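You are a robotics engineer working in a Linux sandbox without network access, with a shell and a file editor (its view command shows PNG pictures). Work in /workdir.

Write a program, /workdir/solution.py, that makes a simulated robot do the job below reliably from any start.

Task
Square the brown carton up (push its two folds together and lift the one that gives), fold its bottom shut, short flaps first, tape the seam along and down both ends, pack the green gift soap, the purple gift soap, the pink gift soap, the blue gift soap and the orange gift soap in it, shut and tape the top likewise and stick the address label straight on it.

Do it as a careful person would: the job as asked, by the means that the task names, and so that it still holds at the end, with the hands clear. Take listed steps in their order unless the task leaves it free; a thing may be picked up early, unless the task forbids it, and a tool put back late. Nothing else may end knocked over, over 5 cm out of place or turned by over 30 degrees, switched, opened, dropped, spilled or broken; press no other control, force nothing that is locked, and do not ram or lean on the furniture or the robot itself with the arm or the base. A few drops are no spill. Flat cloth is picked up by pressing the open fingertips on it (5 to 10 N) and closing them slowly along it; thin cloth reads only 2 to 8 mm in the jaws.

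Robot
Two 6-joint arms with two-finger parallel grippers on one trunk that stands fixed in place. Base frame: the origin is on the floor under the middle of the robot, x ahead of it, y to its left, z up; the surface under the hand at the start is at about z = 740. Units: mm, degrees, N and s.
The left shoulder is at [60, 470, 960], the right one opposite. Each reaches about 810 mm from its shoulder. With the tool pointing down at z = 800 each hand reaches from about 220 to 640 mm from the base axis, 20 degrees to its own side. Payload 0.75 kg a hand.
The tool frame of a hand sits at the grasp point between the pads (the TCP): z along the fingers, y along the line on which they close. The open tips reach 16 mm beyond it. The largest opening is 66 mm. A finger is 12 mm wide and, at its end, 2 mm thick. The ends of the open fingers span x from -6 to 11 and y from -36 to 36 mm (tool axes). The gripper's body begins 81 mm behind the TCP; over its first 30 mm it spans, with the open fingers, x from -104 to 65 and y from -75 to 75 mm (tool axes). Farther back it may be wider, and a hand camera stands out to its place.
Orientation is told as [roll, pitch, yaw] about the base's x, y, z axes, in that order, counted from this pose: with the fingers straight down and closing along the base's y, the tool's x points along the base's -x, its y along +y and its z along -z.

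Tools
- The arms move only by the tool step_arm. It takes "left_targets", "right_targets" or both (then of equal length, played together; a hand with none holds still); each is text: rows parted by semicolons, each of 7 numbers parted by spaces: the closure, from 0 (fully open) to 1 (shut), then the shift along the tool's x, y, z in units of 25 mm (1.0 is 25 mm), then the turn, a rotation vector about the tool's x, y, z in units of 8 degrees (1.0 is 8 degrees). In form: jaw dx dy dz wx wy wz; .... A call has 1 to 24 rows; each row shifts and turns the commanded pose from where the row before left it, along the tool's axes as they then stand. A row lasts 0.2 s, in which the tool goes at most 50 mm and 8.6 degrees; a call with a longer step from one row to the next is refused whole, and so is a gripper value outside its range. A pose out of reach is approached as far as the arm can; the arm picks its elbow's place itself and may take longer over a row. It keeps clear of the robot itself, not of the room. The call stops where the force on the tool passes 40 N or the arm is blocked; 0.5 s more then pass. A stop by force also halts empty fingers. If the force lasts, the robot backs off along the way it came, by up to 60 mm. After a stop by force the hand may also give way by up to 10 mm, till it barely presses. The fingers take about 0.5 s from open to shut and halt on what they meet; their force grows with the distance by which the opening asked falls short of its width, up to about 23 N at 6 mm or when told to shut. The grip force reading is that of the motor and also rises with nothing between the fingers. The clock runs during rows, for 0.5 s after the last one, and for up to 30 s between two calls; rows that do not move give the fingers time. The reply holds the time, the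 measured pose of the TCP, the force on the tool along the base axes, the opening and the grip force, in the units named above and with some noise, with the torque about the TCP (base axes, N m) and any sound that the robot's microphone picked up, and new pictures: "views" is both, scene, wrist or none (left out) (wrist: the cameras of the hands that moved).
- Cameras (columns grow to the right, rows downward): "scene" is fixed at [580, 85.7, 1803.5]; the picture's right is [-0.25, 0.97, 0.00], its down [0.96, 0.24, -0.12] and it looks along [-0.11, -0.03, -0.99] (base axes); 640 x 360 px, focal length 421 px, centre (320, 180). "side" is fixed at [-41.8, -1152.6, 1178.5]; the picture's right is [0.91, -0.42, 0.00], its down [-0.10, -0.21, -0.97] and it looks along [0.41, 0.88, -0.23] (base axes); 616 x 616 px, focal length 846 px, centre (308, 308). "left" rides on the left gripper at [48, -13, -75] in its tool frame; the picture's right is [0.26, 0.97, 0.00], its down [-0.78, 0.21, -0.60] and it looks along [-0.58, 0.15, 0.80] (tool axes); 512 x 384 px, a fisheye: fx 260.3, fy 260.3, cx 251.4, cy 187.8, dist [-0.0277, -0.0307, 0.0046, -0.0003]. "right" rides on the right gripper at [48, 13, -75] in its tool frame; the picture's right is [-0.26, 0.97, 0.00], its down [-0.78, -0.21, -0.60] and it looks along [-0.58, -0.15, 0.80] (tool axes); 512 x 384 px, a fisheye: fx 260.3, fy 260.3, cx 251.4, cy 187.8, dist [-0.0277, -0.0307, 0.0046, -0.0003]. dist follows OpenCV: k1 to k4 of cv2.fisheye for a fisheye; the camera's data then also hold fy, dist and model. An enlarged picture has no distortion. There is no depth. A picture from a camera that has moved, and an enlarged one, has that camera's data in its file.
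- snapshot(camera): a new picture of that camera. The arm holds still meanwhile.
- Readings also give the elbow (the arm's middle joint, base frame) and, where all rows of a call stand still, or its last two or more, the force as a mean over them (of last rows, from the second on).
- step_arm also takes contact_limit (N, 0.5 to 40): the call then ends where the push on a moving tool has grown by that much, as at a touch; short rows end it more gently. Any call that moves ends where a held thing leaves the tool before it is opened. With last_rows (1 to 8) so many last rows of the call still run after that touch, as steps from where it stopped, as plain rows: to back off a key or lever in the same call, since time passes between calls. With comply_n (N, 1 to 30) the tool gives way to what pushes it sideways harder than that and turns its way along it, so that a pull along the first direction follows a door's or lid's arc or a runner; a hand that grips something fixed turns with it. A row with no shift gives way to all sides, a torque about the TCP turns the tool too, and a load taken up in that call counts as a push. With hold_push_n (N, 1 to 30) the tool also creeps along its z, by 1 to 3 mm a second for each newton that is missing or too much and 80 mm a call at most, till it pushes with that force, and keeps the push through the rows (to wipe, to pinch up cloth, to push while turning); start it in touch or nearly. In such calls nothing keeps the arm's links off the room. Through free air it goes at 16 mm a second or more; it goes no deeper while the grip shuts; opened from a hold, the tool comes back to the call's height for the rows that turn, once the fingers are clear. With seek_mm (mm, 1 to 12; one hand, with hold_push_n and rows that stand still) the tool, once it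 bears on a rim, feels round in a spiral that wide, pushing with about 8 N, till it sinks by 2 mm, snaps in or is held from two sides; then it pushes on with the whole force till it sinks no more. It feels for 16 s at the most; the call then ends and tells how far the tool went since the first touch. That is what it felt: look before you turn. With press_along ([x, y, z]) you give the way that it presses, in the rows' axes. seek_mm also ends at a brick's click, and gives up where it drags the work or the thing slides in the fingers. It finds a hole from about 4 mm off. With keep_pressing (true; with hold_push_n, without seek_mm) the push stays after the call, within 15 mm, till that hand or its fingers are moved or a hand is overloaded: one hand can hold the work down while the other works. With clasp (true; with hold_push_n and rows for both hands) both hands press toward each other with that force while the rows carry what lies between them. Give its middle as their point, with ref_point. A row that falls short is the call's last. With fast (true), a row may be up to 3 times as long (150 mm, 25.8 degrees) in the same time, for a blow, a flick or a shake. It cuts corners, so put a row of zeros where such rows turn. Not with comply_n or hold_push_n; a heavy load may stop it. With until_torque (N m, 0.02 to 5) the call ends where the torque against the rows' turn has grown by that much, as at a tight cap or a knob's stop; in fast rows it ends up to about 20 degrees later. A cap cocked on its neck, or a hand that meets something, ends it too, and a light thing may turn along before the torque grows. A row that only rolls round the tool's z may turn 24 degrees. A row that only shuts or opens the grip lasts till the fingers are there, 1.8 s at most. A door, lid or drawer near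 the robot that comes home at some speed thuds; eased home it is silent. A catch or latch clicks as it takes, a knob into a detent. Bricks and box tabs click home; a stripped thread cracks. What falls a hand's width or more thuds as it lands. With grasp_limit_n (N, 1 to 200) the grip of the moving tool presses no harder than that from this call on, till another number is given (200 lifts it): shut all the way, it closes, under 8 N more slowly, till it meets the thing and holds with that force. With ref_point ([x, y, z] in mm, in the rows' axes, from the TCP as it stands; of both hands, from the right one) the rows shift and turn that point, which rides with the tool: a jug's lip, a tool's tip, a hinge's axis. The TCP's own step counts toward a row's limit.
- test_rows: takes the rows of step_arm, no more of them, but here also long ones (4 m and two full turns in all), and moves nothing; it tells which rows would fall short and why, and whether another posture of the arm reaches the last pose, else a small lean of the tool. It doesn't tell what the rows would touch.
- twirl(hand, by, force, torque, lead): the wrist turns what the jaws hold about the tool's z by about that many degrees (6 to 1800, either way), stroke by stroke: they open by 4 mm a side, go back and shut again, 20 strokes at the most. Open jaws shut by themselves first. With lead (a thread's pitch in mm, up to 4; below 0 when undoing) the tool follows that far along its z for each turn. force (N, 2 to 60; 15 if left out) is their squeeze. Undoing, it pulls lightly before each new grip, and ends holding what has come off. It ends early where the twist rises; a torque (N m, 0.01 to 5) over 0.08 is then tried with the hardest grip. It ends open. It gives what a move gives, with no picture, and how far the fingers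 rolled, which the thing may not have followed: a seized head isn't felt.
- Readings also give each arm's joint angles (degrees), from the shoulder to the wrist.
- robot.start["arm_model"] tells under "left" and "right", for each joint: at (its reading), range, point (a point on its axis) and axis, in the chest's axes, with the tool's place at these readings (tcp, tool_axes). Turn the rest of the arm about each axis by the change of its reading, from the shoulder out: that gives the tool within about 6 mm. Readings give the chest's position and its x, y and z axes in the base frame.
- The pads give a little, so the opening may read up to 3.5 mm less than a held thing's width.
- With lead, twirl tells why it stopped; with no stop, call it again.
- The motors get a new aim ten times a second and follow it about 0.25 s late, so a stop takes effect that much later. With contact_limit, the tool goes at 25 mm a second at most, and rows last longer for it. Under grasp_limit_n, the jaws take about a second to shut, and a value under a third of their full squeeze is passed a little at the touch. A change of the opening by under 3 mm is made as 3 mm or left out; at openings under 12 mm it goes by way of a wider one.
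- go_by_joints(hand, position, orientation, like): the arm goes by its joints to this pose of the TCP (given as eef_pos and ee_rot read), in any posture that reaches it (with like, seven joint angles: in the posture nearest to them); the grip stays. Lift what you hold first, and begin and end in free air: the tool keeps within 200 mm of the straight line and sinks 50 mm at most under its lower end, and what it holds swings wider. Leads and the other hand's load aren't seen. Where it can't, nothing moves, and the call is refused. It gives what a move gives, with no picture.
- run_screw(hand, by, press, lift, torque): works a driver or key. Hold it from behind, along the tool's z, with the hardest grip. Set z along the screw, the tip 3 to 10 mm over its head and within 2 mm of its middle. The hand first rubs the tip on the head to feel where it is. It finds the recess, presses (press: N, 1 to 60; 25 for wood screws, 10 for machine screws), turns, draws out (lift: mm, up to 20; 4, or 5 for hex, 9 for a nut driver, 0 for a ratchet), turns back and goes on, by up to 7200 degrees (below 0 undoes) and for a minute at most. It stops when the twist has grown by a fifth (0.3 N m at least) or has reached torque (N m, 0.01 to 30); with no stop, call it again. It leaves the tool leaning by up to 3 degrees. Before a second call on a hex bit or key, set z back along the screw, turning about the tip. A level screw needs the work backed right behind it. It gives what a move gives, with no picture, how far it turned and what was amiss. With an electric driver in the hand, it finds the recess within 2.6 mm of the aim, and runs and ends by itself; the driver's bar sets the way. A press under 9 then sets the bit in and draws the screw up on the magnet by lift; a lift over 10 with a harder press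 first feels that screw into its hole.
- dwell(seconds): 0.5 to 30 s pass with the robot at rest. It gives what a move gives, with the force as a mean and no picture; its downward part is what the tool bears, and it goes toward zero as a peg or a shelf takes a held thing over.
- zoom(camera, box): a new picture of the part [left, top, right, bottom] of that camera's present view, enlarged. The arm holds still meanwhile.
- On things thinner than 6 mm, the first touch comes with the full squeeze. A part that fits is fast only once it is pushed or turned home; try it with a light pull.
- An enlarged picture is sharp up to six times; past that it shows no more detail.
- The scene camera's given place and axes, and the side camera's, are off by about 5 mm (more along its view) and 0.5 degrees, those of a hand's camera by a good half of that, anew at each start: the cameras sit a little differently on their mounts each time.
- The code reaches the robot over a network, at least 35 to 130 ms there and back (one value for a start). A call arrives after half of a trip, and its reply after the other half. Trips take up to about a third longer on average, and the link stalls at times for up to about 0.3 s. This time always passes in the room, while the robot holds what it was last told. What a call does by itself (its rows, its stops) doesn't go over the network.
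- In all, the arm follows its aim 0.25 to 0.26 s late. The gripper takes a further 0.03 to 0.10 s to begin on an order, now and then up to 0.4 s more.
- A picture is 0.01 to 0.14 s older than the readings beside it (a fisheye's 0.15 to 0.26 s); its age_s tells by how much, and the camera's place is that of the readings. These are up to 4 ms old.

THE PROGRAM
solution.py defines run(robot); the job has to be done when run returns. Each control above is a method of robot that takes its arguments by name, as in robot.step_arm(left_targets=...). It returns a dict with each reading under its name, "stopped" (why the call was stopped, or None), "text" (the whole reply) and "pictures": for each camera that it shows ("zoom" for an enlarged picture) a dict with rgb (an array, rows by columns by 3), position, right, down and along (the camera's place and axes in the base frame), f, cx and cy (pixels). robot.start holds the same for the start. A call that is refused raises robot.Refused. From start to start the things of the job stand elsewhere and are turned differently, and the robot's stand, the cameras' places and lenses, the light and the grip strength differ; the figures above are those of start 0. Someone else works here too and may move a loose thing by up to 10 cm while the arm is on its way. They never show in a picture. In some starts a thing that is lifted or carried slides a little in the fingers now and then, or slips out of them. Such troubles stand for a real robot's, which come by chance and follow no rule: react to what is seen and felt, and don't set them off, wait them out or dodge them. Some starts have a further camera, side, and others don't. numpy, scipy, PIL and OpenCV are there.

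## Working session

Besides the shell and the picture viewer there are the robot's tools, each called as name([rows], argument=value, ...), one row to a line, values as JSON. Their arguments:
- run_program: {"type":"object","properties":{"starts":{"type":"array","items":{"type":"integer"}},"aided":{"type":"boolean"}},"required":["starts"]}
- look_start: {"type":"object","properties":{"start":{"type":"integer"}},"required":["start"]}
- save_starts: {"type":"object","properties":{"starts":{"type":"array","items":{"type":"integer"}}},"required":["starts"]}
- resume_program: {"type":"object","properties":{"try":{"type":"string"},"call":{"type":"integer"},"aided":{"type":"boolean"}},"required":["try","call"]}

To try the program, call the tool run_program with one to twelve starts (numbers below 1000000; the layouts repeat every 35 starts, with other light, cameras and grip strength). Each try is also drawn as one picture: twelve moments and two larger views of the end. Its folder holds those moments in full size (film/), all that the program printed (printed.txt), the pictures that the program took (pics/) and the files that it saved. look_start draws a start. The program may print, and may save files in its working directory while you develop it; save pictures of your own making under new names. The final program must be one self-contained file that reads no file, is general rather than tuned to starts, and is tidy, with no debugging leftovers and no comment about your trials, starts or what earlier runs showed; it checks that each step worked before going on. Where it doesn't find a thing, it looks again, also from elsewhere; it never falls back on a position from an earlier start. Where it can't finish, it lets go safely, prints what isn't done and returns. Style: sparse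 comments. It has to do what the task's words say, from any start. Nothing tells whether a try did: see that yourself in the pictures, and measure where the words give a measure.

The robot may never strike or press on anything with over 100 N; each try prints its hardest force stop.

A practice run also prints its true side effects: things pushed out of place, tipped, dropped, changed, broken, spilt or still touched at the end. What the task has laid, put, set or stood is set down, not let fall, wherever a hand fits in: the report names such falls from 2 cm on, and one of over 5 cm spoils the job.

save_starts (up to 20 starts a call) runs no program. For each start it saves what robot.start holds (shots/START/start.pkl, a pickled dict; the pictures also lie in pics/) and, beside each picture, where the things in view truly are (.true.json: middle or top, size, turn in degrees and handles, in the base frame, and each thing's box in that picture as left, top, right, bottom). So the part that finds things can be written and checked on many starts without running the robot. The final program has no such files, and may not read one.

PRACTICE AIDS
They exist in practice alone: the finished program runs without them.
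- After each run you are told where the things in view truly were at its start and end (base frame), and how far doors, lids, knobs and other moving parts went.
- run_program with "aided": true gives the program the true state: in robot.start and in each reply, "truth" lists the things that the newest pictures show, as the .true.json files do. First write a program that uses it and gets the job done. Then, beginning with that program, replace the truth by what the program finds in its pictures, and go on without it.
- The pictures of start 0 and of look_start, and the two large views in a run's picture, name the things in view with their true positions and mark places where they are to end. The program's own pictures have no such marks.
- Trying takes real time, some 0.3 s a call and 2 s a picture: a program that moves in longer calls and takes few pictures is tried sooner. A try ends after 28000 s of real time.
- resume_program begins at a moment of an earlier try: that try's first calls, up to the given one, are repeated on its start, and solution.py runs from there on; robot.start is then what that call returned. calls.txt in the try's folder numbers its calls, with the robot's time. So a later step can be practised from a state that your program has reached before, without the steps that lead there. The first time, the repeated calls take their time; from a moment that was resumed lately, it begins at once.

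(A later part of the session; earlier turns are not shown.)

```bash
cd /workdir && cat f/g_job.py
```

```text
# ----------------------------------------------------------------------------------------- the job

TRIES = 4


class Job:
    def __init__(self, robot):
        self.rig = Rig(robot)
        self.eye = Eye(self.rig)
        self.left, self.right = self.rig.arms
        self.carton = self.ledge = self.pinch = None

    def steps(self):
        return [("find the things", self.survey), ("square the carton", self.square),
                ("stand it bottom up", self.stand_up), ("fold the bottom's short flaps", self.fold_short_flaps),
                ("fold the bottom's long flaps", self.fold_long_flaps), ("tape the bottom", self.tape),
                ("turn the carton over", self.turn_over), ("move it to the soaps", lambda: self.drag(self.packing_place, 90)),
                ("spread its flaps", self.splay),
                *((f"pack the {colour} soap", lambda colour=colour: self.pack(colour)) for colour in WRAPPERS),
                ("move it back", lambda: self.drag(self.taping_place, self.taping_angle)), ("fold the top", self.fold_top),
                ("tape the top", self.tape), ("stick the label on", self.stick_label)]

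    def attempt(self, step):
        """After trouble: let go, see how the carton has been left, and try again."""
        for failures in range(TRIES):
            try:
                if failures and self.carton:
                    self.look(*self.possible_states(), corner=12, flaps=28)
                return step()
            except Trouble:
                for arm in self.rig.arms:
                    arm.let_go()
                if failures == TRIES - 1:
                    raise

    def possible_states(self):
        box = self.carton
        if box.stance == LYING:
            return [box, *(Carton(LYING, box.top, box.angle, corner) for corner in (2, 25, 50, 75, 95)),
                    Carton(ON_FLAPS, self.taping_place, self.taping_angle)]
        rolled = [Carton(stance, self.turning_place, 90) for stance in (ON_END, STANDING) if stance != box.stance]
        return [box, *rolled, *(box.folded(short, short, long, long) for short, long in (
            (0, 0), (45, -15), (90, 0), (85, 52), (90, 90)))]

    def look(self, *expected, **freedom):
        """Find the carton in one of the expected states; `freedom` tells how far its folds may differ."""
        def fits(edges):
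            for guess in expected:
                for start, shift, swing in ((guess, 20, 10), (guess.fitted(edges, 130, 35)[0], 8, 4)):
                    carton, score = start.fitted(edges, shift, swing, **freedom)
                    yield score * np.interp(norm(carton.top - guess.top), (15, 45), (1, .82)), carton

        def finder(picture):
            score, carton = max(fits(Edges(picture, expected[0].middle)), key=lambda fit: fit[0])
            return carton if score > .2 else None

        expected = expected or [self.carton]
        self.rig.carton = expected[0]
        self.rig.tuck()
        self.carton = self.rig.carton = self.eye.find("the carton", finder, expected[0].middle, 480)
        return self.carton

    def survey(self):
        for arm in self.rig.arms:
            drawn_in = arm.q + vec(0, -12, 12, 0, 0, 0)
            arm.jump(drawn_in, drawn_in)
        self.rig.tuck()
        self.eye.survey()
        self.label = self.find_label(vec(390, -420, LABEL_TOP), 200)
        self.soaps = self.find_soaps()
        self.right_bound = self.label.at(80, 198)[1]
        self.left_bound = min(soap.at(a, b)[1] for soap in self.soaps.values() for a in (-39, 39) for b in (-25, 25))
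        self.look(Carton(LYING, (420, (self.right_bound + self.left_bound) / 2 + 60), 0, 2))
        self.edge, self.rig.card = find_bounds(self.eye.overview(), self.carton)
        self.gun_home = self.find_gun()
        ahead, beside_gun = max(self.edge + 102, 385), self.right_bound + 215
        before_card = np.clip(self.rig.card.middle[0] - 220, max(self.edge + 102, 366), ahead)
        self.taping_place = vec(before_card, max(self.right_bound + 137, -105), TABLE)
        self.taping_angle = bearing(self.taping_place - self.right.shoulder)
        self.turning_place = vec(ahead, max(beside_gun, min(35, self.left_bound - 205)), TABLE)
        self.packing_place = vec(ahead, min(max(beside_gun, 35), self.left_bound - 98), TABLE)

    def find_label(self, near, span, angle=0):
        return self.eye.find("the label", lambda picture: find_label(picture, near, span, angle), near, 2 * span + 120)

    def find_gun(self):
        near = self.label.at(50, 120, -40)
        return self.eye.find("the tape gun", lambda picture: find_gun(picture, near), near, 380)

    def find_soaps(self):
        """All the soaps, by the colours of their wrappers."""
        def finder(picture):
            soaps = find_soaps(picture, near, 310)
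            return len(soaps) == len(WRAPPERS) and (soaps, picture)

        near = vec(490, 350, SOAP_TOP)
        soaps, picture = self.eye.find("one of the soaps", finder, near, 620)
        likenesses = np.array([likeness(picture, soap) for soap in soaps])
        if likenesses.max(axis=1).min() < .1:
            picture = self.eye.from_hand(np.mean([soap.middle for soap in soaps], axis=0))
            likenesses += [likeness(picture, soap) for soap in soaps]
        _, order = linear_sum_assignment(-likenesses.T)
        return {colour: soaps[index] for colour, index in zip(WRAPPERS, order)}

    # ------------------------------------------------------------------------------------ squaring

    def square(self):
        if self.carton.corner > 72:
            return
        for _ in range(3):
            flat, goal = self.carton, self.squaring_place()
            if flat.corner > 20 or max(norm(flat.at(u, 0, 0) - goal.at(u, 0, 0)) for u in (-260, 110)) < 7:
                break
            self.slide(flat, goal)
            self.look(goal)
        self.pin()
        flat = self.look()
        self.lift_fold(flat)
        if self.look(Carton(LYING, flat.top, flat.angle, 88), flat, corner=20).corner < 72:
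            raise Trouble("the carton is not square")

    def squaring_place(self):
        """Clear of the robot's deck, the card, the tape board and, if there is room, the soaps."""
        card, y = self.rig.card, np.clip(self.left_bound - 160, self.right_bound + 290, self.right_bound + 300)
        choices = [Carton(LYING, (x, y), angle, 2) for angle in (0, card.angle / 2, card.angle)
                   for x in np.arange(max(470, self.edge + 140), 420, -3)]
        return min(choices, key=lambda flat: 2 * max(card.ahead(flat.corners).max() + 5, 0)
                   + max(max(326, self.edge + 16) - flat.at(-22, -121, 0)[0], 0))

    def slide(self, flat, goal):
        """Move the flat carton with a fingertip of each hand pressed on it."""
        def pose(arm, part):
            along = 85 if arm is self.left else -225
            at = flat.at(along, across, 12) * (1 - part) + goal.at(along, across, 12) * part
            return To(at, aim(bearing(at - arm.shoulder), 77), 1)

        across, parts = np.clip(390 - flat.top[0], -35, 35), np.linspace(0, 1, 6)
        for arm in self.rig.arms:
            arm.approach(pose(arm, 0).by(UP * 12), pose(arm, 1), back=UP * 100)
        self.rig.move({arm: [pose(arm, 0).pushing(-6 * UP)] for arm in self.rig.arms}, speed=20)
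        self.rig.move({arm: [pose(arm, part) for part in parts[1:]] for arm in self.rig.arms}, speed=40)
        for _ in range(2):
            self.rig.move({arm: [To(arm.goal.at + level(pose(arm, 1).at - arm.at, 0)), To()] for arm in self.rig.arms})
        self.rig.move({arm: [To(arm.at + UP * 8, push=ZERO), To(arm.at + UP * 110)] for arm in self.rig.arms}, speed=70)

    def pin(self):
        """Hold the lowest wall down by the narrow ledge of its flap that the flap above leaves bare."""
        flat, arm, ledge = self.carton, self.left, self.ledge

        def pose(across, z):
            """As flat as the deck allows, or the rising flaps would meet the hand."""
            poses = [To(flat.at(-22, across, -6 * (across > -118)), aim(flat.angle, dip, 90), 1) for dip in range(41, 66)]
            return To(level(poses[0].at, z), next(filter(arm.clears_deck, poses), poses[-1]).rot, 1)

        if ledge is None:
            arm.approach(pose(-100, TABLE + 23), pose(-125, TABLE + 4), back=UP * 100)
            ledge = arm.feel(22) - 8
            arm.move(pose(-100, ledge + 18), pose(-125, ledge + 18), speed=40)
        else:
            arm.approach(pose(-127, ledge + 18), pose(-115, ledge), back=UP * 150)
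        arm.go(pose(-125, ledge + 3), speed=20)
        arm.move(pose(-120, ledge + 3), pose(-116, ledge + 3), pose(-113, ledge - 1.5), speed=15, spin=10)
        arm.press(2 * flat.n - 13 * UP)
        if not -2.4 < arm.at[2] - ledge < 3:
            raise Trouble("the finger missed the ledge")
        arm.busy, self.ledge = True, ledge

    def lift_fold(self, flat):
        """Hook a finger under the far fold and take it over, well past upright, as it springs back."""
        arm, other = self.right, self.left
        arm.tip = vec(0, -33, 16)

        def pose(along, up, dip=60):
            return To(flat.at(along, -91, up), frame(aim(flat.angle + 88, dip)[:, 2], UP), 0)

        def over(angle):
            radius, dip = np.interp(angle, (85, 120), (146, 130)), np.interp(angle, (90, 135), (60, 46))
            return pose(-110 - radius * cos(angle), 2 + radius * sin(angle), dip)

        arm.approach(pose(-271, 18), over(90), over(140), back=UP * 120)
        for along in (-271, -279, -264):
            arm.go(pose(along, 18), speed=30)
            height, pinning = arm.feel(26) - TABLE + 1.5, other.force[2]
            if height < 9:
                break
            arm.move(pose(along, 22), speed=30)
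        else:
            raise Trouble("there is no bare table beside the carton")
        arm.go(pose(along, height + 4), pose(along, height), speed=15)
        arm.move(pose(-255, height), To(push=3 * flat.u), speed=15)
        for angle in np.linspace(12, 138, 10):
            arm.move(over(angle - 7), over(angle), speed=40)
            if other.force[2] < pinning - 10:
                raise Trouble("the carton has slipped from under the finger")
        self.rig.wait(12)
        arm.move(*(over(angle).pushing(ZERO) for angle in np.arange(128, 75, -10)), speed=70)
        arm.shift(UP * 70 - flat.u * 20)
        other.shift(UP * 25 - flat.n * 4, UP * 80 - flat.n * 30)
        arm.empty()
        other.busy = False

    def stand_up(self):
        """Take the lying carton by its upper flap and stand it at the taping place, bottom up."""
        tube, arm = self.carton, self.left
        if tube.stance != LYING:
            return
        goal = Carton(ON_FLAPS, self.taping_place, self.taping_angle)
        arm.tip = ZERO
        grip = To(level(tube.middle, TABLE + 152) + tube.u * 55 - tube.n * 98, aim(tube.angle - 22, 0, 90), 0)
        carried = [tube.tumbled(tube.middle + (goal.top - tube.middle) * t ** 2,
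                                rot_z((goal.angle - tube.angle) * t ** 2) @ turn(tube.u, 90 * t), 24)(grip).shut()
                   for t in np.linspace(0, 1, 13)]
        back = -grip.rot[:, 2]
        arm.approach(grip.by(back * 50 + UP * 26), grip, *carried, back=UP * 60)
        arm.go(grip.by(back * 28 + UP * 22), grip.by(back * 12 + UP * 4), grip, speed=50)
        arm.grip(1, rows=5)
        if not 1 < arm.gap < 8:
            raise Trouble("the flap is not in the jaws")
        arm.load = .09
        arm.go(*carried)
        arm.move(carried[-1].by(-UP * 24), speed=20)
        arm.empty()
        arm.grip(.4)
        arm.shift(UP * 75)
        self.look(goal, corner=12, flaps=6)

    # ------------------------------------------------------------------------- folding the bottom

    def fold_short_flaps(self):
        """Both at once, so that the light carton stays put, and far past level, as they spring back."""
        box = self.carton
        across = max(20, (norm((box.top - self.right.shoulder)[:2]) - 500) / 3)

        def pose(arm, angle, off=3):
            inward, length = arm.side * box.u, np.interp(angle, (40, 100, 150), (52, 44, 40))
            at = box.at(-arm.side * 111, across, -6) + flap_point(inward, angle, length, off)
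            if arm is self.right:
                slant = tan(15) * box.n + tan(np.interp(angle, (0, 80, 150), (3, 8, 0))) * inward
            else:
                slant = tan(10) * box.n + tan(np.interp(angle, (0, 90, 150), (25, 20, 2))) * inward
            return To(at, frame(slant - UP, box.u), 1)

        angles = np.linspace(0, 150, 11)
        for arm in self.rig.arms:
            arm.approach(pose(arm, 0, 30), pose(arm, 60), pose(arm, 150), back=UP * 55 - box.u * arm.side * 20)
        self.rig.follow({arm: [pose(arm, angle) for angle in angles] for arm in self.rig.arms})
        self.rig.wait(6)
        self.rig.move({arm: [pose(arm, angle).pushing(ZERO) for angle in (140, 120, 100, 80, 60)]
                       + [pose(arm, 60).by(UP * 80 - box.u * arm.side * 15)] for arm in self.rig.arms})
        if self.look(box.folded(90, 90, 0, 0), corner=6, flaps=(40, 40, 8, 8)).flaps[:2].min() < 50:
            raise Trouble("a short flap stands up")

    def on_long_flap(self, arm, angle, along=20, off=3):
        box, length = self.carton, np.interp(angle, (30, 85), (58, 48))
        at = box.at(along, -arm.side * SHORT, -2) + flap_point(arm.side * box.n, angle, length, off)
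        return To(at, aim(box.angle + (30 if arm is self.right else 225), 38), 1)

    def fold_long_flaps(self):
        box, pose = self.carton, self.on_long_flap
        for arm in self.rig.arms:
            arm.approach(pose(arm, 0, off=25), pose(arm, 85), back=UP * 70 - arm.side * (box.n + box.u) * 20)
        self.rig.follow({arm: [pose(arm, angle) for angle in np.linspace(-5, 85, 9)[1:]] for arm in self.rig.arms})
        self.leave_long_flaps()

    def leave_long_flaps(self):
        """After a while, so that they take a set."""
        box, pose = self.carton, self.on_long_flap
        self.rig.wait(5)
        self.rig.move({arm: [pose(arm, angle).pushing(ZERO) for angle in (80, 60, 40)]
                       + [pose(arm, 40).by(UP * 55 - arm.side * (box.n + box.u) * 25)] for arm in self.rig.arms})
        if self.look(box.folded(85, 85, 52, 52), flaps=(0, 0, 25, 25)).flaps[2:].min() < 35:
            raise Trouble("a long flap stands up")

    def brace(self):
        """Where the left hand holds the shut carton, beside the seam."""
        return To(self.carton.at(10, 58, 0), aim(self.carton.angle + 215, 48), 1)

    # -------------------------------------------------------------------------------------- taping

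    def tape(self):
        """What one strip has left bare gets another strip over it."""
        ends = set()
        for _ in range(3):
            gun = self.find_gun()
            self.hold_shut()
            try:
                self.take_gun(gun)
                self.run_tape(ends)
            finally:
                self.put_gun()
            box = self.look(self.carton.folded(90, 90, 90, 90))
            if len(ends) == 2 and taped_part(self.eye.close_up(box.top, 300), box) > .93:
                return
        raise Trouble("the tape does not cover the seam and its ends")

    def hold_shut(self):
        box, arm = self.carton, self.left

        def pose(up):
            return To(box.at(92, 0, up), aim(box.angle - 90, 48), 0)

        arm.approach(pose(70), pose(0), back=UP * 20)
        self.rig.follow({arm: [pose(up) for up in (45, 30, 15, 5)]}, tries=2)
        arm.move(pose(0).pushing(-18 * UP))
        arm.busy = True
        if arm.at[2] > box.top[2] + 14:
            raise Trouble("the flaps do not go down")

    def take_gun(self, gun):
        """A light grip lets the gun's head sink until its handle bears on the hand; then the grip tightens."""
        arm = self.right
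        arm.tip = ZERO
        grip = To(gun.at(44, 0, -7), turn(heading(gun.angle), -6) @ aim(gun.angle, 72, 180), .4)
        arm.approach(grip.by(UP * 70), grip, back=UP * 70)
        seen = refined(self.eye.glance(arm), gun, HANDLE, 12, 3)
        if not seen:
            raise Trouble("the gun's handle is not under the hand")
        grip, gun = gun.carrying(grip, seen), seen
        arm.go(grip.by(UP * 43), speed=50)
        arm.lower(grip)
        self.rig.trim(arm)
        arm.grip(1, rows=8, grasp_limit_n=12)
        if not 15 < arm.gap < 27:
            raise Trouble("the gun's handle is not in the jaws")
        arm.load = .4
        arm.move(*(To(gun.at(226 - 182 * cos(angle), 0, 182 * sin(angle) - 7)) for angle in (12, 24, 36)), speed=60)
        arm.shift(UP * 15, speed=60)
        arm.grip(1, rows=5, grasp_limit_n=200)
        arm.shift(UP * 80)
        if not 15 < arm.gap < 27:
            raise Trouble("the gun slipped")
        arm.busy = True

    def run_tape(self, ends):
        """Up one end, along the seam and down the other end; `ends` gathers those that have taken the tape."""
        box, other, brace = self.carton, self.left, self.brace()
        gun = Gun(self.right, self.eye, box)
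        gun.bring()
        if gun.stroke(FIRST_END, -46, -2, 0 if FIRST_END in ends else 2):
            ends.add(FIRST_END)
        gun.over_first_edge()
        if not gun.stroke(SEAM, -99, 30, 4):
            raise Trouble("the tape does not stick to the flaps")
        other.move(To(push=ZERO), To(box.at(105, 20, 45)), To(jaw=1))
        other.glide([other.posture(brace.by(box.u * 40 + box.n * 12 + UP * 45), brace)])
        other.go(brace.by(UP * 20))
        other.move(brace.pushing(-20 * UP), speed=30)
        gun.stroke(SEAM, 30, 102, 2)
        gun.over_last_edge()
        if gun.stroke(LAST_END, -12, -60, 0 if LAST_END in ends else 2):
            ends.add(LAST_END)
        gun.cut()
        other.shift(UP * 40, UP * 60)
        other.busy = False
        self.rig.tuck(other)
        self.right.shift(UP * 130)
        self.right.move(gun.pose(box.at(0, 0, 90), 0, 5, 0))

    def put_gun(self):
        arm, home = self.right, self.gun_home
        if not (arm.busy and arm.gap > 15):
            return
        if self.left.busy:
            self.left.let_go()
            self.rig.tuck(self.left)
            arm.shift(UP * 170)
        arm.tip = ZERO

        def pose(angle):
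            return To(home.at(220 - 180 * cos(angle), 12, 182 * sin(angle) - 8), aim(home.angle, 72, 180))

        arm.glide([GUN_CARRY, arm.postures([pose(0).by(UP * 220), pose(0)])[0][1]])
        arm.go(pose(31).by(UP * 25))
        arm.move(pose(31), pose(27), speed=30)
        arm.grip(1, grasp_limit_n=9)
        arm.load = .2
        arm.move(*map(pose, (21, 14, 7, 0)), speed=30)
        arm.load = 0
        arm.grip(.45, rows=4, grasp_limit_n=200)
        arm.shift(UP * 30 - arm.rot[:, 2] * 60, UP * 80)
        arm.empty()
        arm.busy = False
```

```bash
cd /workdir && cat f/h_job.py f/i_run.py f/f_gun.py
```

```text
    # ----------------------------------------------------------------------------- turning it over

    def turn_over(self):
        if self.carton.stance == ON_FLAPS:
            self.clasp(Carton(ON_END, self.turning_place + vec(0, 30, 0), 90), self.carton.middle - self.carton.u * 15, 0)
        if self.carton.stance == ON_END:
            self.clasp(Carton(STANDING, self.turning_place, 90), self.carton.middle - self.carton.u * 24, 90)

    def clasp(self, goal, middle, roll):
        """Roll the carton by a quarter turn between the right hand's open tips and the left hand's shut ones."""
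        box = self.carton

        def pose(arm, part, gap=None, back=0):
            swing = (goal.angle - box.angle) * part
            at = middle - arm.side * box.n * (78 + back)
            way = To(at, turn(box.n, roll) @ aim(box.angle, 13), 0)
            if gap is not None:
                way = box.tumbled(box.top + (goal.top - box.top) * part, rot_z(swing) @ turn(box.n, -90 * part), gap)(way)
            if arm is self.right:
                return way
            square = box.angle + swing + 180
            return To(way.at, aim(square + np.clip(wrap(bearing(way.at - arm.shoulder) - square), -25, 25), 13), 1)

        def carry(arm):
            steps = [(0, None)] + [(part, 22) for part in np.linspace(0, 1, 13)] + [(1, -1)]
            return [pose(arm, part, gap).pushing(7 * arm.side * heading(box.angle + (goal.angle - box.angle) * part))
                    for part, gap in steps]

        for arm in self.rig.arms:
            arm.approach(pose(arm, 0, back=30), *carry(arm), back=UP * 90)
        self.rig.move({arm: [pose(arm, 0, back=10)] for arm in self.rig.arms})
        self.rig.trim(*self.rig.arms)
        self.rig.move({arm: carry(arm)[:1] for arm in self.rig.arms}, speed=25)
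        self.rig.move({arm: carry(arm)[1:] for arm in self.rig.arms}, speed=55, spin=20)
        self.rig.move({arm: [pose(arm, 1, -1, 3).pushing(ZERO), pose(arm, 1, 5, 22)] for arm in self.rig.arms}, speed=40)
        self.rig.move({arm: [pose(arm, 1, 110, 40)] for arm in self.rig.arms})
        self.look(goal, corner=4, flaps=8)

    def drag(self, place, angle):
        """Slide the open carton by its near short flap."""
        box, arm = self.carton, self.left
        goal = box.moved(place, angle)
        if norm(goal.top - box.top) < 12 and abs(goal.angle - box.angle) < 5:
            return
        arm.tip = ZERO
        way = [To(box.at(LONG, 0, 36) * (1 - t) + goal.at(LONG, 0, 36) * t,
                  aim(box.angle + (goal.angle - box.angle) * t + 180, 80)) for t in np.linspace(0, 1, 7)]
        arm.approach(way[0].by(UP * 75).shut(.35), *way, back=UP * 20)
        arm.go(way[0])
        arm.grip(1, rows=4, grasp_limit_n=200)
        if not 1 < arm.gap < 8:
            raise Trouble("the flap is not in the jaws")
        arm.move(*way[1:], speed=50, spin=15)
        self.rig.follow({arm: way[-1:]}, tolerance=2.5)
        arm.move(To(jaw=.35, push=ZERO), To(), To())
        arm.shift(UP * 80)
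        arm.empty()
        self.look(goal, flaps=10)

    def splay(self):
        """Break in the creases of the long flaps, which are too stiff to fold without shifting the carton."""
        box = self.carton

        def pose(arm, stage, length=44):
            out = np.interp(stage, range(4), (0, 62, -20, 10) if arm is self.left else (0, 58, 30, 30))
            swing = turn(box.u, -arm.side * out)
            return To(box.at(42 + arm.side * 33, -arm.side * SHORT, -2) + swing @ UP * length, swing @ aim(box.angle - 90, 88))

        def bend(first, last):
            self.rig.move({arm: [pose(arm, stage) for stage in np.linspace(first, last, 9)[1:]]
                           for arm in self.rig.arms}, spin=20)

        for arm in self.rig.arms:
            arm.tip = ZERO
            arm.approach(pose(arm, 0, 115).shut(.3), *(pose(arm, stage / 2) for stage in range(5)), back=UP * 20)
        self.rig.move({arm: [pose(arm, 0)] for arm in self.rig.arms})
        self.rig.trim(*self.rig.arms)
        self.rig.move({arm: [To(jaw=1)] * 4 for arm in self.rig.arms}, grasp_limit_n=200)
        if not all(1 < arm.gap < 8 for arm in self.rig.arms):
            raise Trouble("a flap is not in the jaws")
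        for stage in range(3):
            bend(stage, stage + 1)
            self.rig.wait(2 if stage < 2 else .5)
        self.rig.move({arm: [To(jaw=.45)] * 3 + [pose(arm, 3, 115)] for arm in self.rig.arms})
        for arm in self.rig.arms:
            arm.shift(UP * 40)
            arm.empty()
        self.look(box.folded(0, 0, -10, -32), flaps=(8, 8, 20, 20))

    # ------------------------------------------------------------------------------------- packing

    def pack(self, colour):
        box, arm = self.carton, self.left
        along, lean, rise = SLOTS[colour]

        def above(z, dip=75):
            return To(level(box.at(along, -22, 0), z), turn(box.n, lean) @ aim(box.angle + 180, dip))

        way = [above(955, 60), above(892, 73), above(830 + rise)]
        grip, dip = self.take_soap(colour, way)
        try:
            arm.move(grip.by(UP * 45).shut(), grip.by(UP * 175).shut(), way[0], speed=150)
            self.rig.trim(arm)
            arm.move(*way[1:])
            arm.move(above(753 + rise + 29 * cos(lean) + 25 * sin(abs(lean)) + 39 * sin(75 - dip)), speed=50)
        except Trouble:
            if 43 < arm.gap < 55:
                arm.move(To(level(arm.at, 955)), grip.by(UP * 175).shut(), grip.by(UP * 30).shut())
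            raise
        if not 43 < arm.gap < 55:
            raise Trouble(f"the {colour} soap slipped")
        arm.grip(.11)
        arm.load = 0
        arm.move(To(arm.goal.at - arm.rot[:, 2] * 20), *way[1::-1])
        arm.empty()
        del self.soaps[colour]
        self.look(flaps=8)

    def take_soap(self, colour, way):
        arm, soap = self.left, self.find_soap(colour)
        arm.tip = ZERO
        grip, dip = self.soap_grip(soap, way)
        arm.approach(grip.by(UP * 62), grip, grip.by(UP * 175), *way, back=UP * 53)
        picture = self.eye.glance(arm)
        seen = refined(picture, soap, SOAP, 14, 12)
        if not seen:
            raise Trouble(f"the {colour} soap is not under the hand")
        grip = soap.carrying(grip, seen)
        arm.go(grip.by(UP * 24), speed=60)
        arm.lower(grip)
        arm.grip(1, rows=6, grasp_limit_n=12)
        if not 43 < arm.gap < 55:
            raise Trouble(f"the {colour} soap is not in the jaws")
        arm.load = .11
        return grip, dip

    def find_soap(self, colour):
        """The soap that lies nearest to where this one was seen last."""
        def finder(picture):
            others = [soap.middle for name, soap in self.soaps.items() if name != colour]
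            soaps = [soap for soap in find_soaps(picture, near, 150)
                     if all(norm(soap.middle - other) > 12 for other in others)]
            return min(soaps, key=lambda soap: norm(soap.middle - near), default=None)

        near = self.soaps[colour].middle
        self.rig.tuck()
        self.soaps[colour] = self.eye.find(f"the {colour} soap", finder, near, 320)
        return self.soaps[colour]

    def soap_grip(self, soap, way):
        """The most upright grip across the soap that the arm can reach and carry on from."""
        def pose(azimuth, dip, side):
            return To(soap.at(0, 0, -2), aim(azimuth, dip) @ turn(vec(1, 0, 0), side), 0)

        def cost(choice):
            grip = pose(*choice)
            return 10 * max(norm(arm.wrist(grip)) - REACH, 0) - choice[1] + 2 * abs(choice[2]) + 15 * grip.rot[1, 2]

        arm = self.left
        for choice in sorted(product((soap.angle, soap.angle + 180), (75, 68, 62, 56), (0, 8, -8, 15, -15, 22, -22)),
                             key=cost):
            grip = pose(*choice)
            if any(least > 8 for least, _ in arm.postures([grip.by(UP * 115), grip, grip.by(UP * 175), *way])):
                return grip, choice[1]
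        raise Trouble("a soap is out of reach")

    # ---------------------------------------------------------------------------- folding the top

    def fold_top(self):
        """The soaps stop the short flaps at level, so they have to be held until a long flap is over them."""
        box, left, right, pose = self.carton, self.left, self.right, self.on_long_flap
        if box.flaps[2] < 25:
            self.hold_short_flaps()
            left.approach(pose(left, -32, 50, 22), pose(left, 85, 50), back=UP * 70)
            self.rig.follow({left: [pose(left, angle, 50) for angle in np.linspace(-30, 72, 8)]})
            right.shift(right.rot[:, 2] * -40, UP * 110 - box.n * 40)
            right.empty()
        else:
            left.approach(pose(left, 35, 50, 15), pose(left, 85, 50), back=UP * 70)
        self.rig.follow({left: [pose(left, 72, 50), pose(left, 86, 50)]})
        left.move(self.brace().by(UP * 3).pushing(-3 * UP), self.brace().pushing(-16 * UP), speed=60)
        right.approach(pose(right, -32, off=22), pose(right, 85), back=UP * 70 - box.u * 20)
        self.rig.follow({right: [pose(right, angle) for angle in np.linspace(-30, 86, 9)]})
        self.leave_long_flaps()

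    def hold_short_flaps(self):
        """Each hand folds one in; then the right hand's open fingers wedge between the two."""
        box, left, right = self.carton, self.left, self.right

        def pose(arm, angle):
            length = np.interp(angle, (40, 100), (48, 56 if arm is right else 38))
            at = (box.at(-arm.side * LONG, -10, -6)
                  + flap_point(arm.side * box.u, max(angle, 0), length, np.interp(angle, (-20, 0, 90), (25, 8, 2))))
            if arm is left:
                return To(at, aim(box.angle - 90, 47), 1)
            return To(at, frame(tan(15) * box.n - UP, box.u), 0)

        right.tip = vec(0, -33, 16)
        for arm in self.rig.arms:
            arm.approach(pose(arm, -20), pose(arm, 50), pose(arm, 100), back=UP * 80)
        self.rig.follow({arm: [pose(arm, angle) for angle in np.linspace(0, 100, 7)] for arm in self.rig.arms})
        self.rig.follow({right: [To(box.at(along, -10, -18)) for along in (-44, -34)]}, tolerance=3)
        right.move(To(box.at(-34, -10, -26), push=-14 * UP))
        left.shift(box.u * 55 + UP * 55, box.n * 30 + UP * 60)

    # ----------------------------------------------------------------------------------- labelling

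    def stick_label(self):
        untouched = self.pinch is None
        if untouched or not self.label_at(self.label_place()):
            if untouched or self.label_at(self.label):
                self.take_label()
            self.lay_label()
        self.press_label()

    def label_place(self, up=1):
        return Thing(self.carton.at(0, LABEL_ACROSS, up), self.carton.angle - 90)

    def label_at(self, place):
        return find_label(self.eye.close_up(place.middle, 260), place.middle, 70, place.angle)

    def take_label(self):
        """Pinch the corner that juts out over the feeder, and peel the label off."""
        label, arm = self.find_label(self.label.middle, 120), self.right
        arm.empty()
        arm.tip = ZERO
        for azimuth in range(75, 100, 5):
            grip = To(label.at(*LABEL_GRIP, 2), frame(aim(label.angle + azimuth, 16)[:, 2], UP), .65)
            if arm.clears_deck(grip.by(-50 * grip.rot[:, 2])):
                break
        arm.approach(grip.by(-50 * grip.rot[:, 2]), grip, back=UP * 130)
        arm.go(grip, speed=40)
        arm.grip(1, rows=5, grasp_limit_n=200)
        self.label, self.pinch = label, grip.shut()
        arm.held = np.array([(label.at(a, b) - grip.at) @ grip.rot for a in (-57, 57) for b in (-38, 38)])
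        arm.shift(UP * 20, UP * 50 - heading(label.angle) * 10, speed=30)
        arm.shift(UP * 100)

    def lay_label(self):
        """Lay it beside the seam, far end first, and hold that end down while the jaws let go."""
        box, arm, other, above = self.carton, self.right, self.left, self.label_place(47)
        arm.tip = ZERO
        hover = self.label.carrying(self.pinch, above)
        hover = hover._replace(rot=turn(box.n, -10) @ hover.rot)
        pin = To(box.at(-25, LABEL_ACROSS, 0), aim(bearing(box.top - other.shoulder) - 4, 46), 1)
        other.travel(pin.by(UP * 100 + box.n * 120), pin)
        arm.approach(hover, hover.by(-UP * 35), back=UP * 95)
        held = refined(self.eye.close_up(box.top, 300), above, drooping_label(hover.at[2]), 20, 15)
        if not held:
            raise Trouble("the label is not in the jaws")
        laid = held.carrying(arm.pose(arm.q), self.label_place(12))
        arm.go(laid.by(UP * 20), laid, speed=30)
        other.go(pin.by(UP * 30))
        other.move(pin.pushing(-8 * UP), speed=30)
        arm.grip(.85)
        arm.move(To(laid.at - 36 * box.n, turn(box.u, 12) @ laid.rot), speed=25)
        arm.grip(1)
        other.shift(UP * 40, UP * 50 + box.n * 110)
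        arm.shift(UP * 110)
        self.look()
        if not self.label_at(self.label_place()):
            raise Trouble("the label has not stayed on the carton")

    def press_label(self):
        box, arm, place = self.carton, self.right, self.label_place()
        arm.empty()
        label = self.find_label(place.middle, 70, place.angle)
        dabs = [To(label.at(along, across), aim(box.angle, 72), 1) for along, across in (
            (0, 0), (0, 26), (-44, 26), (-44, 0), (-44, -24), (0, -24), (44, -24), (44, 0), (44, 26))]
        arm.approach(dabs[0].by(UP * 15), *dabs, back=UP * 90)
        for dab in dabs:
            arm.move(dab.by(UP * 10), dab.pushing(-7 * UP), To(), dab.by(UP * 10).pushing(ZERO), speed=50)
        arm.shift(UP * 90)
        self.look()
        if abs(self.find_label(label.middle, 70, label.angle).angle - self.label_place().angle) > 8:
            raise Trouble("the label is askew")


def flap_point(inward, angle, length, off):
    """From a flap's hinge to a point `off` outside its face, when it is folded in by `angle`."""
    return length * (inward * sin(angle) + UP * cos(angle)) + off * (UP * sin(angle) - inward * cos(angle))


SLOTS = dict(zip(WRAPPERS, ((-52, -20, 0), (52, 20, 0), (0, 0, 0), (-50, -18, 30), (50, 18, 30))))
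LABEL_GRIP, LABEL_ACROSS = (-49, -24), -32


def run(robot):
    job = Job(robot)
    steps = job.steps()
    for index, (_, step) in enumerate(steps):
        try:
            job.attempt(step)
        except Trouble as trouble:
            with suppress(Trouble):
                job.rig.tuck()
            print(f"Stopped, as {trouble}. Not done:", "; ".join(name for name, _ in steps[index:]))
            return
    print("The carton is packed, taped and labelled.")
# ------------------------------------------------------------------------------------ the tape gun

GUN_IN_HAND = frame(vec(cos(41.5), 0, -sin(41.5)), vec(0, -1, 0))
GUN_GRIP, ROLLER = vec(44, 0, -11), vec(231, -34, 0)        # from the middle of the handle
GUN_FACES = np.array(prism([(-60, -10.5), (69, -10.5), (69, 10.5), (-60, 10.5)], -15, 15)
                     + prism([(128 + 53 * cos(angle), 27 + 53 * sin(angle)) for angle in range(0, 360, 30)], -24, 24)
                     + [[(72, -14, -29), (240, -34, -29), (163, 43, -29), (72, 43, -29)]])
GUN_CARRY = vec(10, 0, 90, 0, 60, -60)
FIRST_END, SEAM, LAST_END = -1, 0, 1
TOUCHING, CLEAR = 12, 28


class Gun:
    """The tape gun in a hand, whose working point is the roller.

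    Its long lever makes it nod in the jaws and pries them open; the camera and their gap tell how far.
    The roller has to lie flat, so the gun is brought into reach mostly by turning it in the plane that it
    rolls on. It is kept off the upright, where the hand is too stiff.
    """

    # For each face: the place that is hardest to reach; tilt, lean and swing at ease and when stretched; pushes.
    FACES = {FIRST_END: (-10, (-51, 0, -1), (-47, 16, -4), (5, 7, 8)),
             SEAM: (-99, (-22, 1, -1), (-16, 6, -10), (5, 7, 8)),
             LAST_END: (-12, (61, 0, 2), (54, 14, 5), (6.5, 8, 9))}

    def __init__(self, arm, eye, box):
        self.arm, self.eye, self.box, self.sounds = arm, eye, box, arm.rig.sounds
        self.snug, self.angles = arm.gap, {}
        self.believe(np.zeros(5))
        for face in self.FACES:
            self.choose_angles(face)

    def believe(self, state):
        """The state is the turn about the tool's y and z, and a shift."""
        self.state, self.axes = state, rot_z(state[1]) @ rot_y(state[0]) @ GUN_IN_HAND
        self.arm.tip = self.axes @ (ROLLER - GUN_GRIP) + state[2:] @ self.arm.rot

    def pried(self):
        return 8.3 * np.sqrt(max(self.arm.gap - self.snug - .15, 0))

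    def see(self, face):
        """Find the gun in the hand; give how far the roller is beside the seam's line."""
        def shape(states):
            axes = rot @ Rotation.from_euler("yz", states[:, :2], True).as_matrix() @ GUN_IN_HAND
            return np.einsum("sij,qkj->sqki", axes, GUN_FACES - GUN_GRIP) + (tcp + states[:, 2:])[:, None, None]

        if not 15 < self.arm.gap < 30:
            raise Trouble("the gun slipped")
        tcp, rot, _ = self.arm.forward(self.arm.q)
        pry, doubt = (self.state[1], 2) if face else (self.pried() / 3, self.pried() / 3 + 2)
        edges = Edges(self.eye.close_up(tcp + rot @ self.arm.tip / 4, 360), tcp)
        state, score = edges.fit(shape, vec(self.state[0], pry, 0, 0, 0), vec(15, doubt, 4, 4, 0), vec(2, 2, 1, 1, 1))
        if score > .25:
            self.believe(state)
        return abs((self.arm.at - self.box.top) @ self.box.n)

    def pose(self, at, tilt, lean, swing):
        u = self.box.u
        down, back = -UP * cos(tilt) - u * sin(tilt), -u * cos(tilt) + UP * sin(tilt)
        rot = rot_z(swing) @ turn(u, -lean) @ np.column_stack([down, back, np.cross(down, back)])
        return To(at, rot @ self.axes.T, 1, ZERO)

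    def on(self, face, along, off=None, push=0):
        """The roller's axle `off` from a face, or as far from it as it is now."""
        box = self.box
        at, out = (box.at(face * (LONG + 2), 0, along), face * box.u) if face else (box.at(along, 0, 0), UP)
        if off is None:
            off = (self.arm.at - at) @ out
            if abs(off - TOUCHING) > 22:
                raise Trouble("the roller has missed the carton")
        return self.pose(at + out * off, *self.angles[face]).pushing(-push * out)

    def choose_angles(self, face):
        along, easy, stretched, _ = self.FACES[face]
        for angles in np.linspace(easy, stretched, 17):
            self.angles[face] = angles + vec(0, 0, abs(face) * np.clip(self.box.corner - 90, -2, 2))
            if norm(self.arm.wrist(self.on(face, along, TOUCHING))) < REACH:
                break

    def roll(self, *way):
        for waypoint in way:
            self.arm.move(waypoint, speed=25, spin=15)
            if norm(self.arm.lag) > 28:
                raise Trouble("the roller is caught")

    def land(self, face, along, push):
        """Once down, the roller does not slide sideways, so it is lifted to be set right."""
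        arm = self.arm
        for _ in range(3):
            if self.see(face) < 7 and arm.row.push.any():
                return
            self.choose_angles(face)
            arm.move(self.on(face, along, CLEAR)._replace(rot=None))
            arm.go(self.on(face, along, CLEAR))
            self.roll(self.on(face, along, TOUCHING))
            for share in (.5, 1, 1, 1):
                arm.move(self.on(face, along, push=push * share), To(), speed=25, spin=15)
                if face:
                    self.believe(np.r_[self.state[0], face * self.pried(), self.state[2:]])

    def stroke(self, face, first, last, rips):
        """Roll along a face, harder each time, until the tape has been heard to unroll that often."""
        for count, push in enumerate(self.FACES[face][-1]):
            if count:
                self.arm.move(self.on(face, last, CLEAR), self.on(face, first, CLEAR))
            self.sounds.clear()
            self.land(face, first, push)
            self.roll(*(self.on(face, along, push=push) for along in ((first + last) / 2, last)))
            if self.sounds.count("rip") >= rips:
                return True
        return False

    def bring(self):
        way = [self.on(SEAM, -160, 60), self.on(FIRST_END, -40, CLEAR), self.on(LAST_END, -55, CLEAR)]
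        self.arm.glide([GUN_CARRY, self.arm.postures(way)[0][1]])
        self.arm.move(self.pose(self.box.at(-150, 0, 0), *self.angles[FIRST_END] + vec(12, 0, 0)),
                      self.on(FIRST_END, -46, CLEAR))

    def over_first_edge(self):
        self.arm.move(self.on(FIRST_END, 0, CLEAR - 6), self.on(FIRST_END, CLEAR + 6, CLEAR - 8),
                      self.on(SEAM, -99, CLEAR + 4), speed=60)

    def over_last_edge(self):
        self.arm.move(self.on(SEAM, 102, CLEAR + 4))
        self.see(SEAM)
        self.choose_angles(LAST_END)
        self.arm.move(self.pose(self.box.at(118, 0, CLEAR), 25, 4, 0), self.on(LAST_END, 12, CLEAR),
                      self.on(LAST_END, -12, CLEAR), speed=60)

    def cut(self):
        """Tip the blade into the tape, and take the gun off the wall."""
        arm, pressing = self.arm, self.arm.goal
        self.sounds.clear()
        for tilt in (44, 39, 34):
            if "snap" not in self.sounds:
                self.roll(self.pose(pressing.at, tilt, *self.angles[LAST_END][1:]).pushing(pressing.push))
        arm.shift(self.box.u * 30, speed=30)
```

```bash
cd /workdir && cat f/a_geo.py f/c_pic.py
```

```text
"""Square up a flat carton, shut and tape its bottom, pack five soaps, shut and tape its top, label it.

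Units are mm, degrees, N and s. Places are those that the scene camera sees; each arm is tied to them
by showing that camera its fingertips.
"""
from contextlib import suppress
from itertools import product, zip_longest
from typing import NamedTuple

import cv2
import numpy as np
from scipy.optimize import least_squares, linear_sum_assignment
from scipy.spatial.transform import Rotation


class Trouble(Exception):
    """A step did not go as planned."""


# ---------------------------------------------------------------------------------------- geometry

def vec(*values):
    return np.array(values, float)


ZERO, UP = vec(0, 0, 0), vec(0, 0, 1)
TABLE = 740
FINGERS_DOWN = np.diag([-1.0, 1.0, -1.0])
norm = np.linalg.norm


def sin(angle):
    return np.sin(np.radians(angle))


def cos(angle):
    return np.cos(np.radians(angle))


def tan(angle):
    return np.tan(np.radians(angle))


def atan(y, x):
    return np.degrees(np.arctan2(y, x))


def acos(value):
    return np.degrees(np.arccos(np.clip(value, -1, 1)))


def wrap(angle, period=360):
    return (angle + period / 2) % period - period / 2


def unit(vector):
    return vector / norm(vector)


def bearing(vector):
    return atan(vector[1], vector[0])


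def heading(angle):
    return vec(cos(angle), sin(angle), 0)


def level(point, z):
    return vec(point[0], point[1], z)


def rot_y(angle):
    c, s = cos(angle), sin(angle)
    return np.array([[c, 0, s], [0, 1, 0], [-s, 0, c]])


def rot_z(angle):
    c, s = cos(angle), sin(angle)
    return np.array([[c, -s, 0], [s, c, 0], [0, 0, 1]])


def turn(axis, angle=1):
    return Rotation.from_rotvec(np.radians(axis * angle)).as_matrix()


def turn_between(first, second):
    return np.degrees(Rotation.from_matrix(first.T @ second).as_rotvec())


def aim(azimuth, dip, roll=0):
    """Tool axes with the fingers pointing toward `azimuth` and `dip` degrees below level."""
    return rot_z(azimuth) @ rot_y(90 + dip) @ rot_z(roll)


def frame(fingers, closing):
    z = unit(fingers)
    y = unit(closing - z * (closing @ z))
    return np.column_stack([np.cross(y, z), y, z])


class Thing(NamedTuple):
    """Something that lies level, and the bearing of its length."""
    middle: np.ndarray
    angle: float

    def at(self, along, across, up=0):
        return self.middle + rot_z(self.angle) @ vec(along, across, up)

    def carrying(self, pose, goal):
        """Where a pose gets to that rides along as the thing is moved to `goal`."""
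        twist = rot_z(wrap(goal.angle - self.angle, 180))
        return pose._replace(at=goal.middle + twist @ (pose.at - self.middle), rot=twist @ pose.rot)

    def ahead(self, points):
        return (points - self.middle) @ heading(self.angle)


class To(NamedTuple):
    """A waypoint of a hand's working point; what is None stays as it is."""
    at: np.ndarray = None
    rot: np.ndarray = None
    jaw: float = None
    push: np.ndarray = None

    def by(self, shift):
        return self._replace(at=self.at + shift)

    def pushing(self, force):
        return self._replace(push=force)

    def shut(self, jaw=1):
        return self._replace(jaw=jaw)

    def then(self, way):
        return To(*(old if new is None else new for old, new in zip(self, way)))

    def toward(self, end, part):
        return To(self.at + (end.at - self.at) * part, self.rot @ turn(turn_between(self.rot, end.rot), part),
                  end.jaw, self.push + (end.push - self.push) * part)


# ---------------------------------------------------------------------------------------- pictures

class Picture:
    def __init__(self, data, error=np.zeros(6)):
        self.rgb = np.asarray(data["rgb"])
        self.place = vec(*data["position"]) + error[:3]
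        self.axes = np.array([data[name] for name in ("right", "down", "along")], float) @ turn(error[3:]).T
        self.focal, self.centre = data["f"], vec(data["cx"], data["cy"])

    def pixel(self, points):
        local = (points - self.place) @ self.axes.T
        return self.centre + self.focal * local[..., :2] / np.maximum(local[..., 2:], 1)

    def scale(self, point):
        """Pixels to the millimetre."""
        return self.focal / ((point - self.place) @ self.axes[2])

    def point(self, pixels, z):
        rays = (pixels - self.centre) / self.focal @ self.axes[:2] + self.axes[2]
        return self.place + rays * (z - self.place[2]) / rays[..., 2:]

    def colours(self, points):
        return cv2.remap(self.rgb, np.float32(self.pixel(points)), None, cv2.INTER_LINEAR,
                         borderMode=cv2.BORDER_REPLICATE).astype(np.float32)


def grid(centre, angle, half_length, half_width, step):
    """Level points round `centre`: rows follow each other along `angle`, columns to the left of it."""
    along, across = (np.arange(-half, half + step / 2, step)[:, None] for half in (half_length, half_width))
    return centre + (along * heading(angle))[:, None] + across * heading(angle + 90)


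def polygon(corners, shape):
    mask = np.zeros(shape, np.uint8)
    cv2.fillConvexPoly(mask, cv2.convexHull(np.round(corners * 16).astype(np.int32)), 255, cv2.LINE_AA, 4)
    return mask.astype(np.float32) / 255


class Eye:
    """The scene camera. It is tied to the arms by the fingertips that it has seen."""

    SPREAD = np.r_[[6] * 3, [.5] * 3, [1.3, .4, .4, 3, 1.7, 3] * 2]
    SHOWN = ((67, 51, 69, -72, 81, 73), (76, 47, 87, -99, 52, 85), (61, 42, 98, 26, -32, 27),
             (41, 58, 64, -102, -71, 18), (29, 35, 101, -81, -53, 47))

    def __init__(self, rig):
        self.rig, self.error = rig, np.zeros(6)
        self.whole = rig.robot.start["pictures"]["scene"]
        self.sights = []

    def overview(self):
        return Picture(self.rig.call("snapshot", camera="scene")["pictures"]["scene"], self.error)

    def zoom(self, point, span):
        whole = Picture(self.whole, self.error)
        size = vec(*whole.rgb.shape[1::-1])
        half = size / 2 * min(span * whole.scale(point) / size[1], 1)
        middle = np.clip(whole.pixel(point), half, size - half)
        box = [int(value) for value in (*middle - half, *middle + half)]
        return self.rig.call("zoom", camera="scene", box=box)["pictures"]["zoom"]

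    def close_up(self, point, span):
        return Picture(self.zoom(point, span), self.error)

    def glance(self, arm):
        """A picture of what lies before a hand's fingers."""
        data = self.rig.call("zoom", camera=arm.name, box=[76, 30, 436, 300])["pictures"]["zoom"]
        (tcp, rot, _), (read_tcp, read_rot, _) = arm.forward(arm.q), arm.forward(arm.q - arm.zero)
        place, twist = vec(*data["position"]), rot @ read_rot.T
        return Picture(data, np.r_[tcp + twist @ (place - read_tcp) - place, turn_between(np.eye(3), twist)])

    def from_hand(self, point):
        arm = min(self.rig.arms, key=lambda arm: norm(point - arm.shoulder) + 1000 * arm.busy)
        rot = aim(bearing(point - arm.shoulder), 86)
        arm.empty()
        arm.travel(To(point + rot @ vec(130, 0, -160), rot, 0))
        arm.grip(0, rows=1)
        picture = self.glance(arm)
        self.rig.tuck(arm)
        return picture

    def find(self, name, finder, point, span):
        """What `finder` makes of a picture of a place; failing that, of a wider one, then of one from a hand."""
        for view in (lambda: self.close_up(point, span), lambda: self.close_up(point, 1.5 * span),
                     lambda: self.from_hand(point)):
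            found = finder(view())
            if found:
                return found
        raise Trouble(f"{name} was not found")

    def survey(self):
        for arm in self.rig.arms:
            seen = sum(self.show(arm, q) for q in self.SHOWN)
            self.rig.tuck(arm)
            if seen < 3:
                raise Trouble(f"the scene camera did not see the {arm.name} fingers")

    def show(self, arm, q):
        arm.row = arm.row._replace(jaw=0)
        arm.glide(arm.route(vec(*q)))
        arm.grip(0, rows=1)
        data = self.zoom(arm.at, 190)
        pixels = find_fingertips(Picture(data, self.error), *arm.forward(arm.q)[:2])
        if pixels is not None:
            self.sights.append((arm, arm.q, data, pixels))
            self.refit()
        return pixels is not None

    def refit(self):
        def misfit(errors):
            self.error, self.rig.left.zero, self.rig.right.zero = np.split(errors * self.SPREAD, 3)
            misses = []
            for arm, q, data, pixels in self.sights:
                tcp, rot, _ = arm.forward(q)
                picture = Picture(data, self.error)
                first, second = (picture.pixel(tcp + OPEN_TIPS @ rot.T) - pixels) / picture.scale(tcp)
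                misses += [*(first + second) / 2, *(first - second)]
            return np.r_[errors, 2.5 * np.arcsinh(np.array(misses) / 2.5)]

        misfit(least_squares(misfit, np.zeros(18)).x)


OPEN_TIPS = np.array([(2.7, -34, 13.3), (2.7, 34, 13.3)])


def find_fingertips(picture, tcp, rot):
    """The pixels of the open fingers' two tips, dark against wood or card."""
    scale = picture.scale(tcp)
    half, span, play = (int(mm * scale) for mm in (30, 45, 4))
    warmth = picture.rgb @ np.float32([1, 0, -.8])
    places, matches = picture.pixel(tcp + OPEN_TIPS @ rot.T), []
    for side, tip, place in zip((-1, 1), OPEN_TIPS, places):
        def finger(length, grow):
            sections = ((grow, 5, -1, 1), (-length, 5 + .35 * length, .07 * length - 1, .48 * length + 1))
            corners = [(a * (x + grow), side * y, z) for z, x, inside, outside in sections
                       for a in (-1, 1) for y in (inside - grow, outside + grow)]
            return polygon(picture.pixel(tcp + (tip + corners) @ rot.T) - place + half, (2 * half + 1,) * 2)

        inner, outer = finger(16, 0), finger(16, 3) * (1 - finger(40, 0))
        patch = cv2.getRectSubPix(warmth, (2 * (half + span) + 1,) * 2, tuple(place))
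        low, high = np.percentile(patch, [3, 80])
        behind = np.clip((patch - low) / (high - low) * 4 - 1.5, 0, 1).astype(np.float32)
        matches.append(cv2.matchTemplate(behind, outer / outer.sum() - inner / inner.sum(), cv2.TM_CCORR))
    both = sum(cv2.dilate(match, np.ones((2 * play + 1,) * 2)) for match in matches)
    near = polygon(cv2.minMaxLoc(both)[3] + (play + 1) * vec((-1, -1), (-1, 1), (1, -1), (1, 1)), both.shape)
    peaks = [cv2.minMaxLoc(match * near) for match in matches]
    if min(peak[1] for peak in peaks) > .55:
        return places + np.array([peak[3] for peak in peaks]) - span
```

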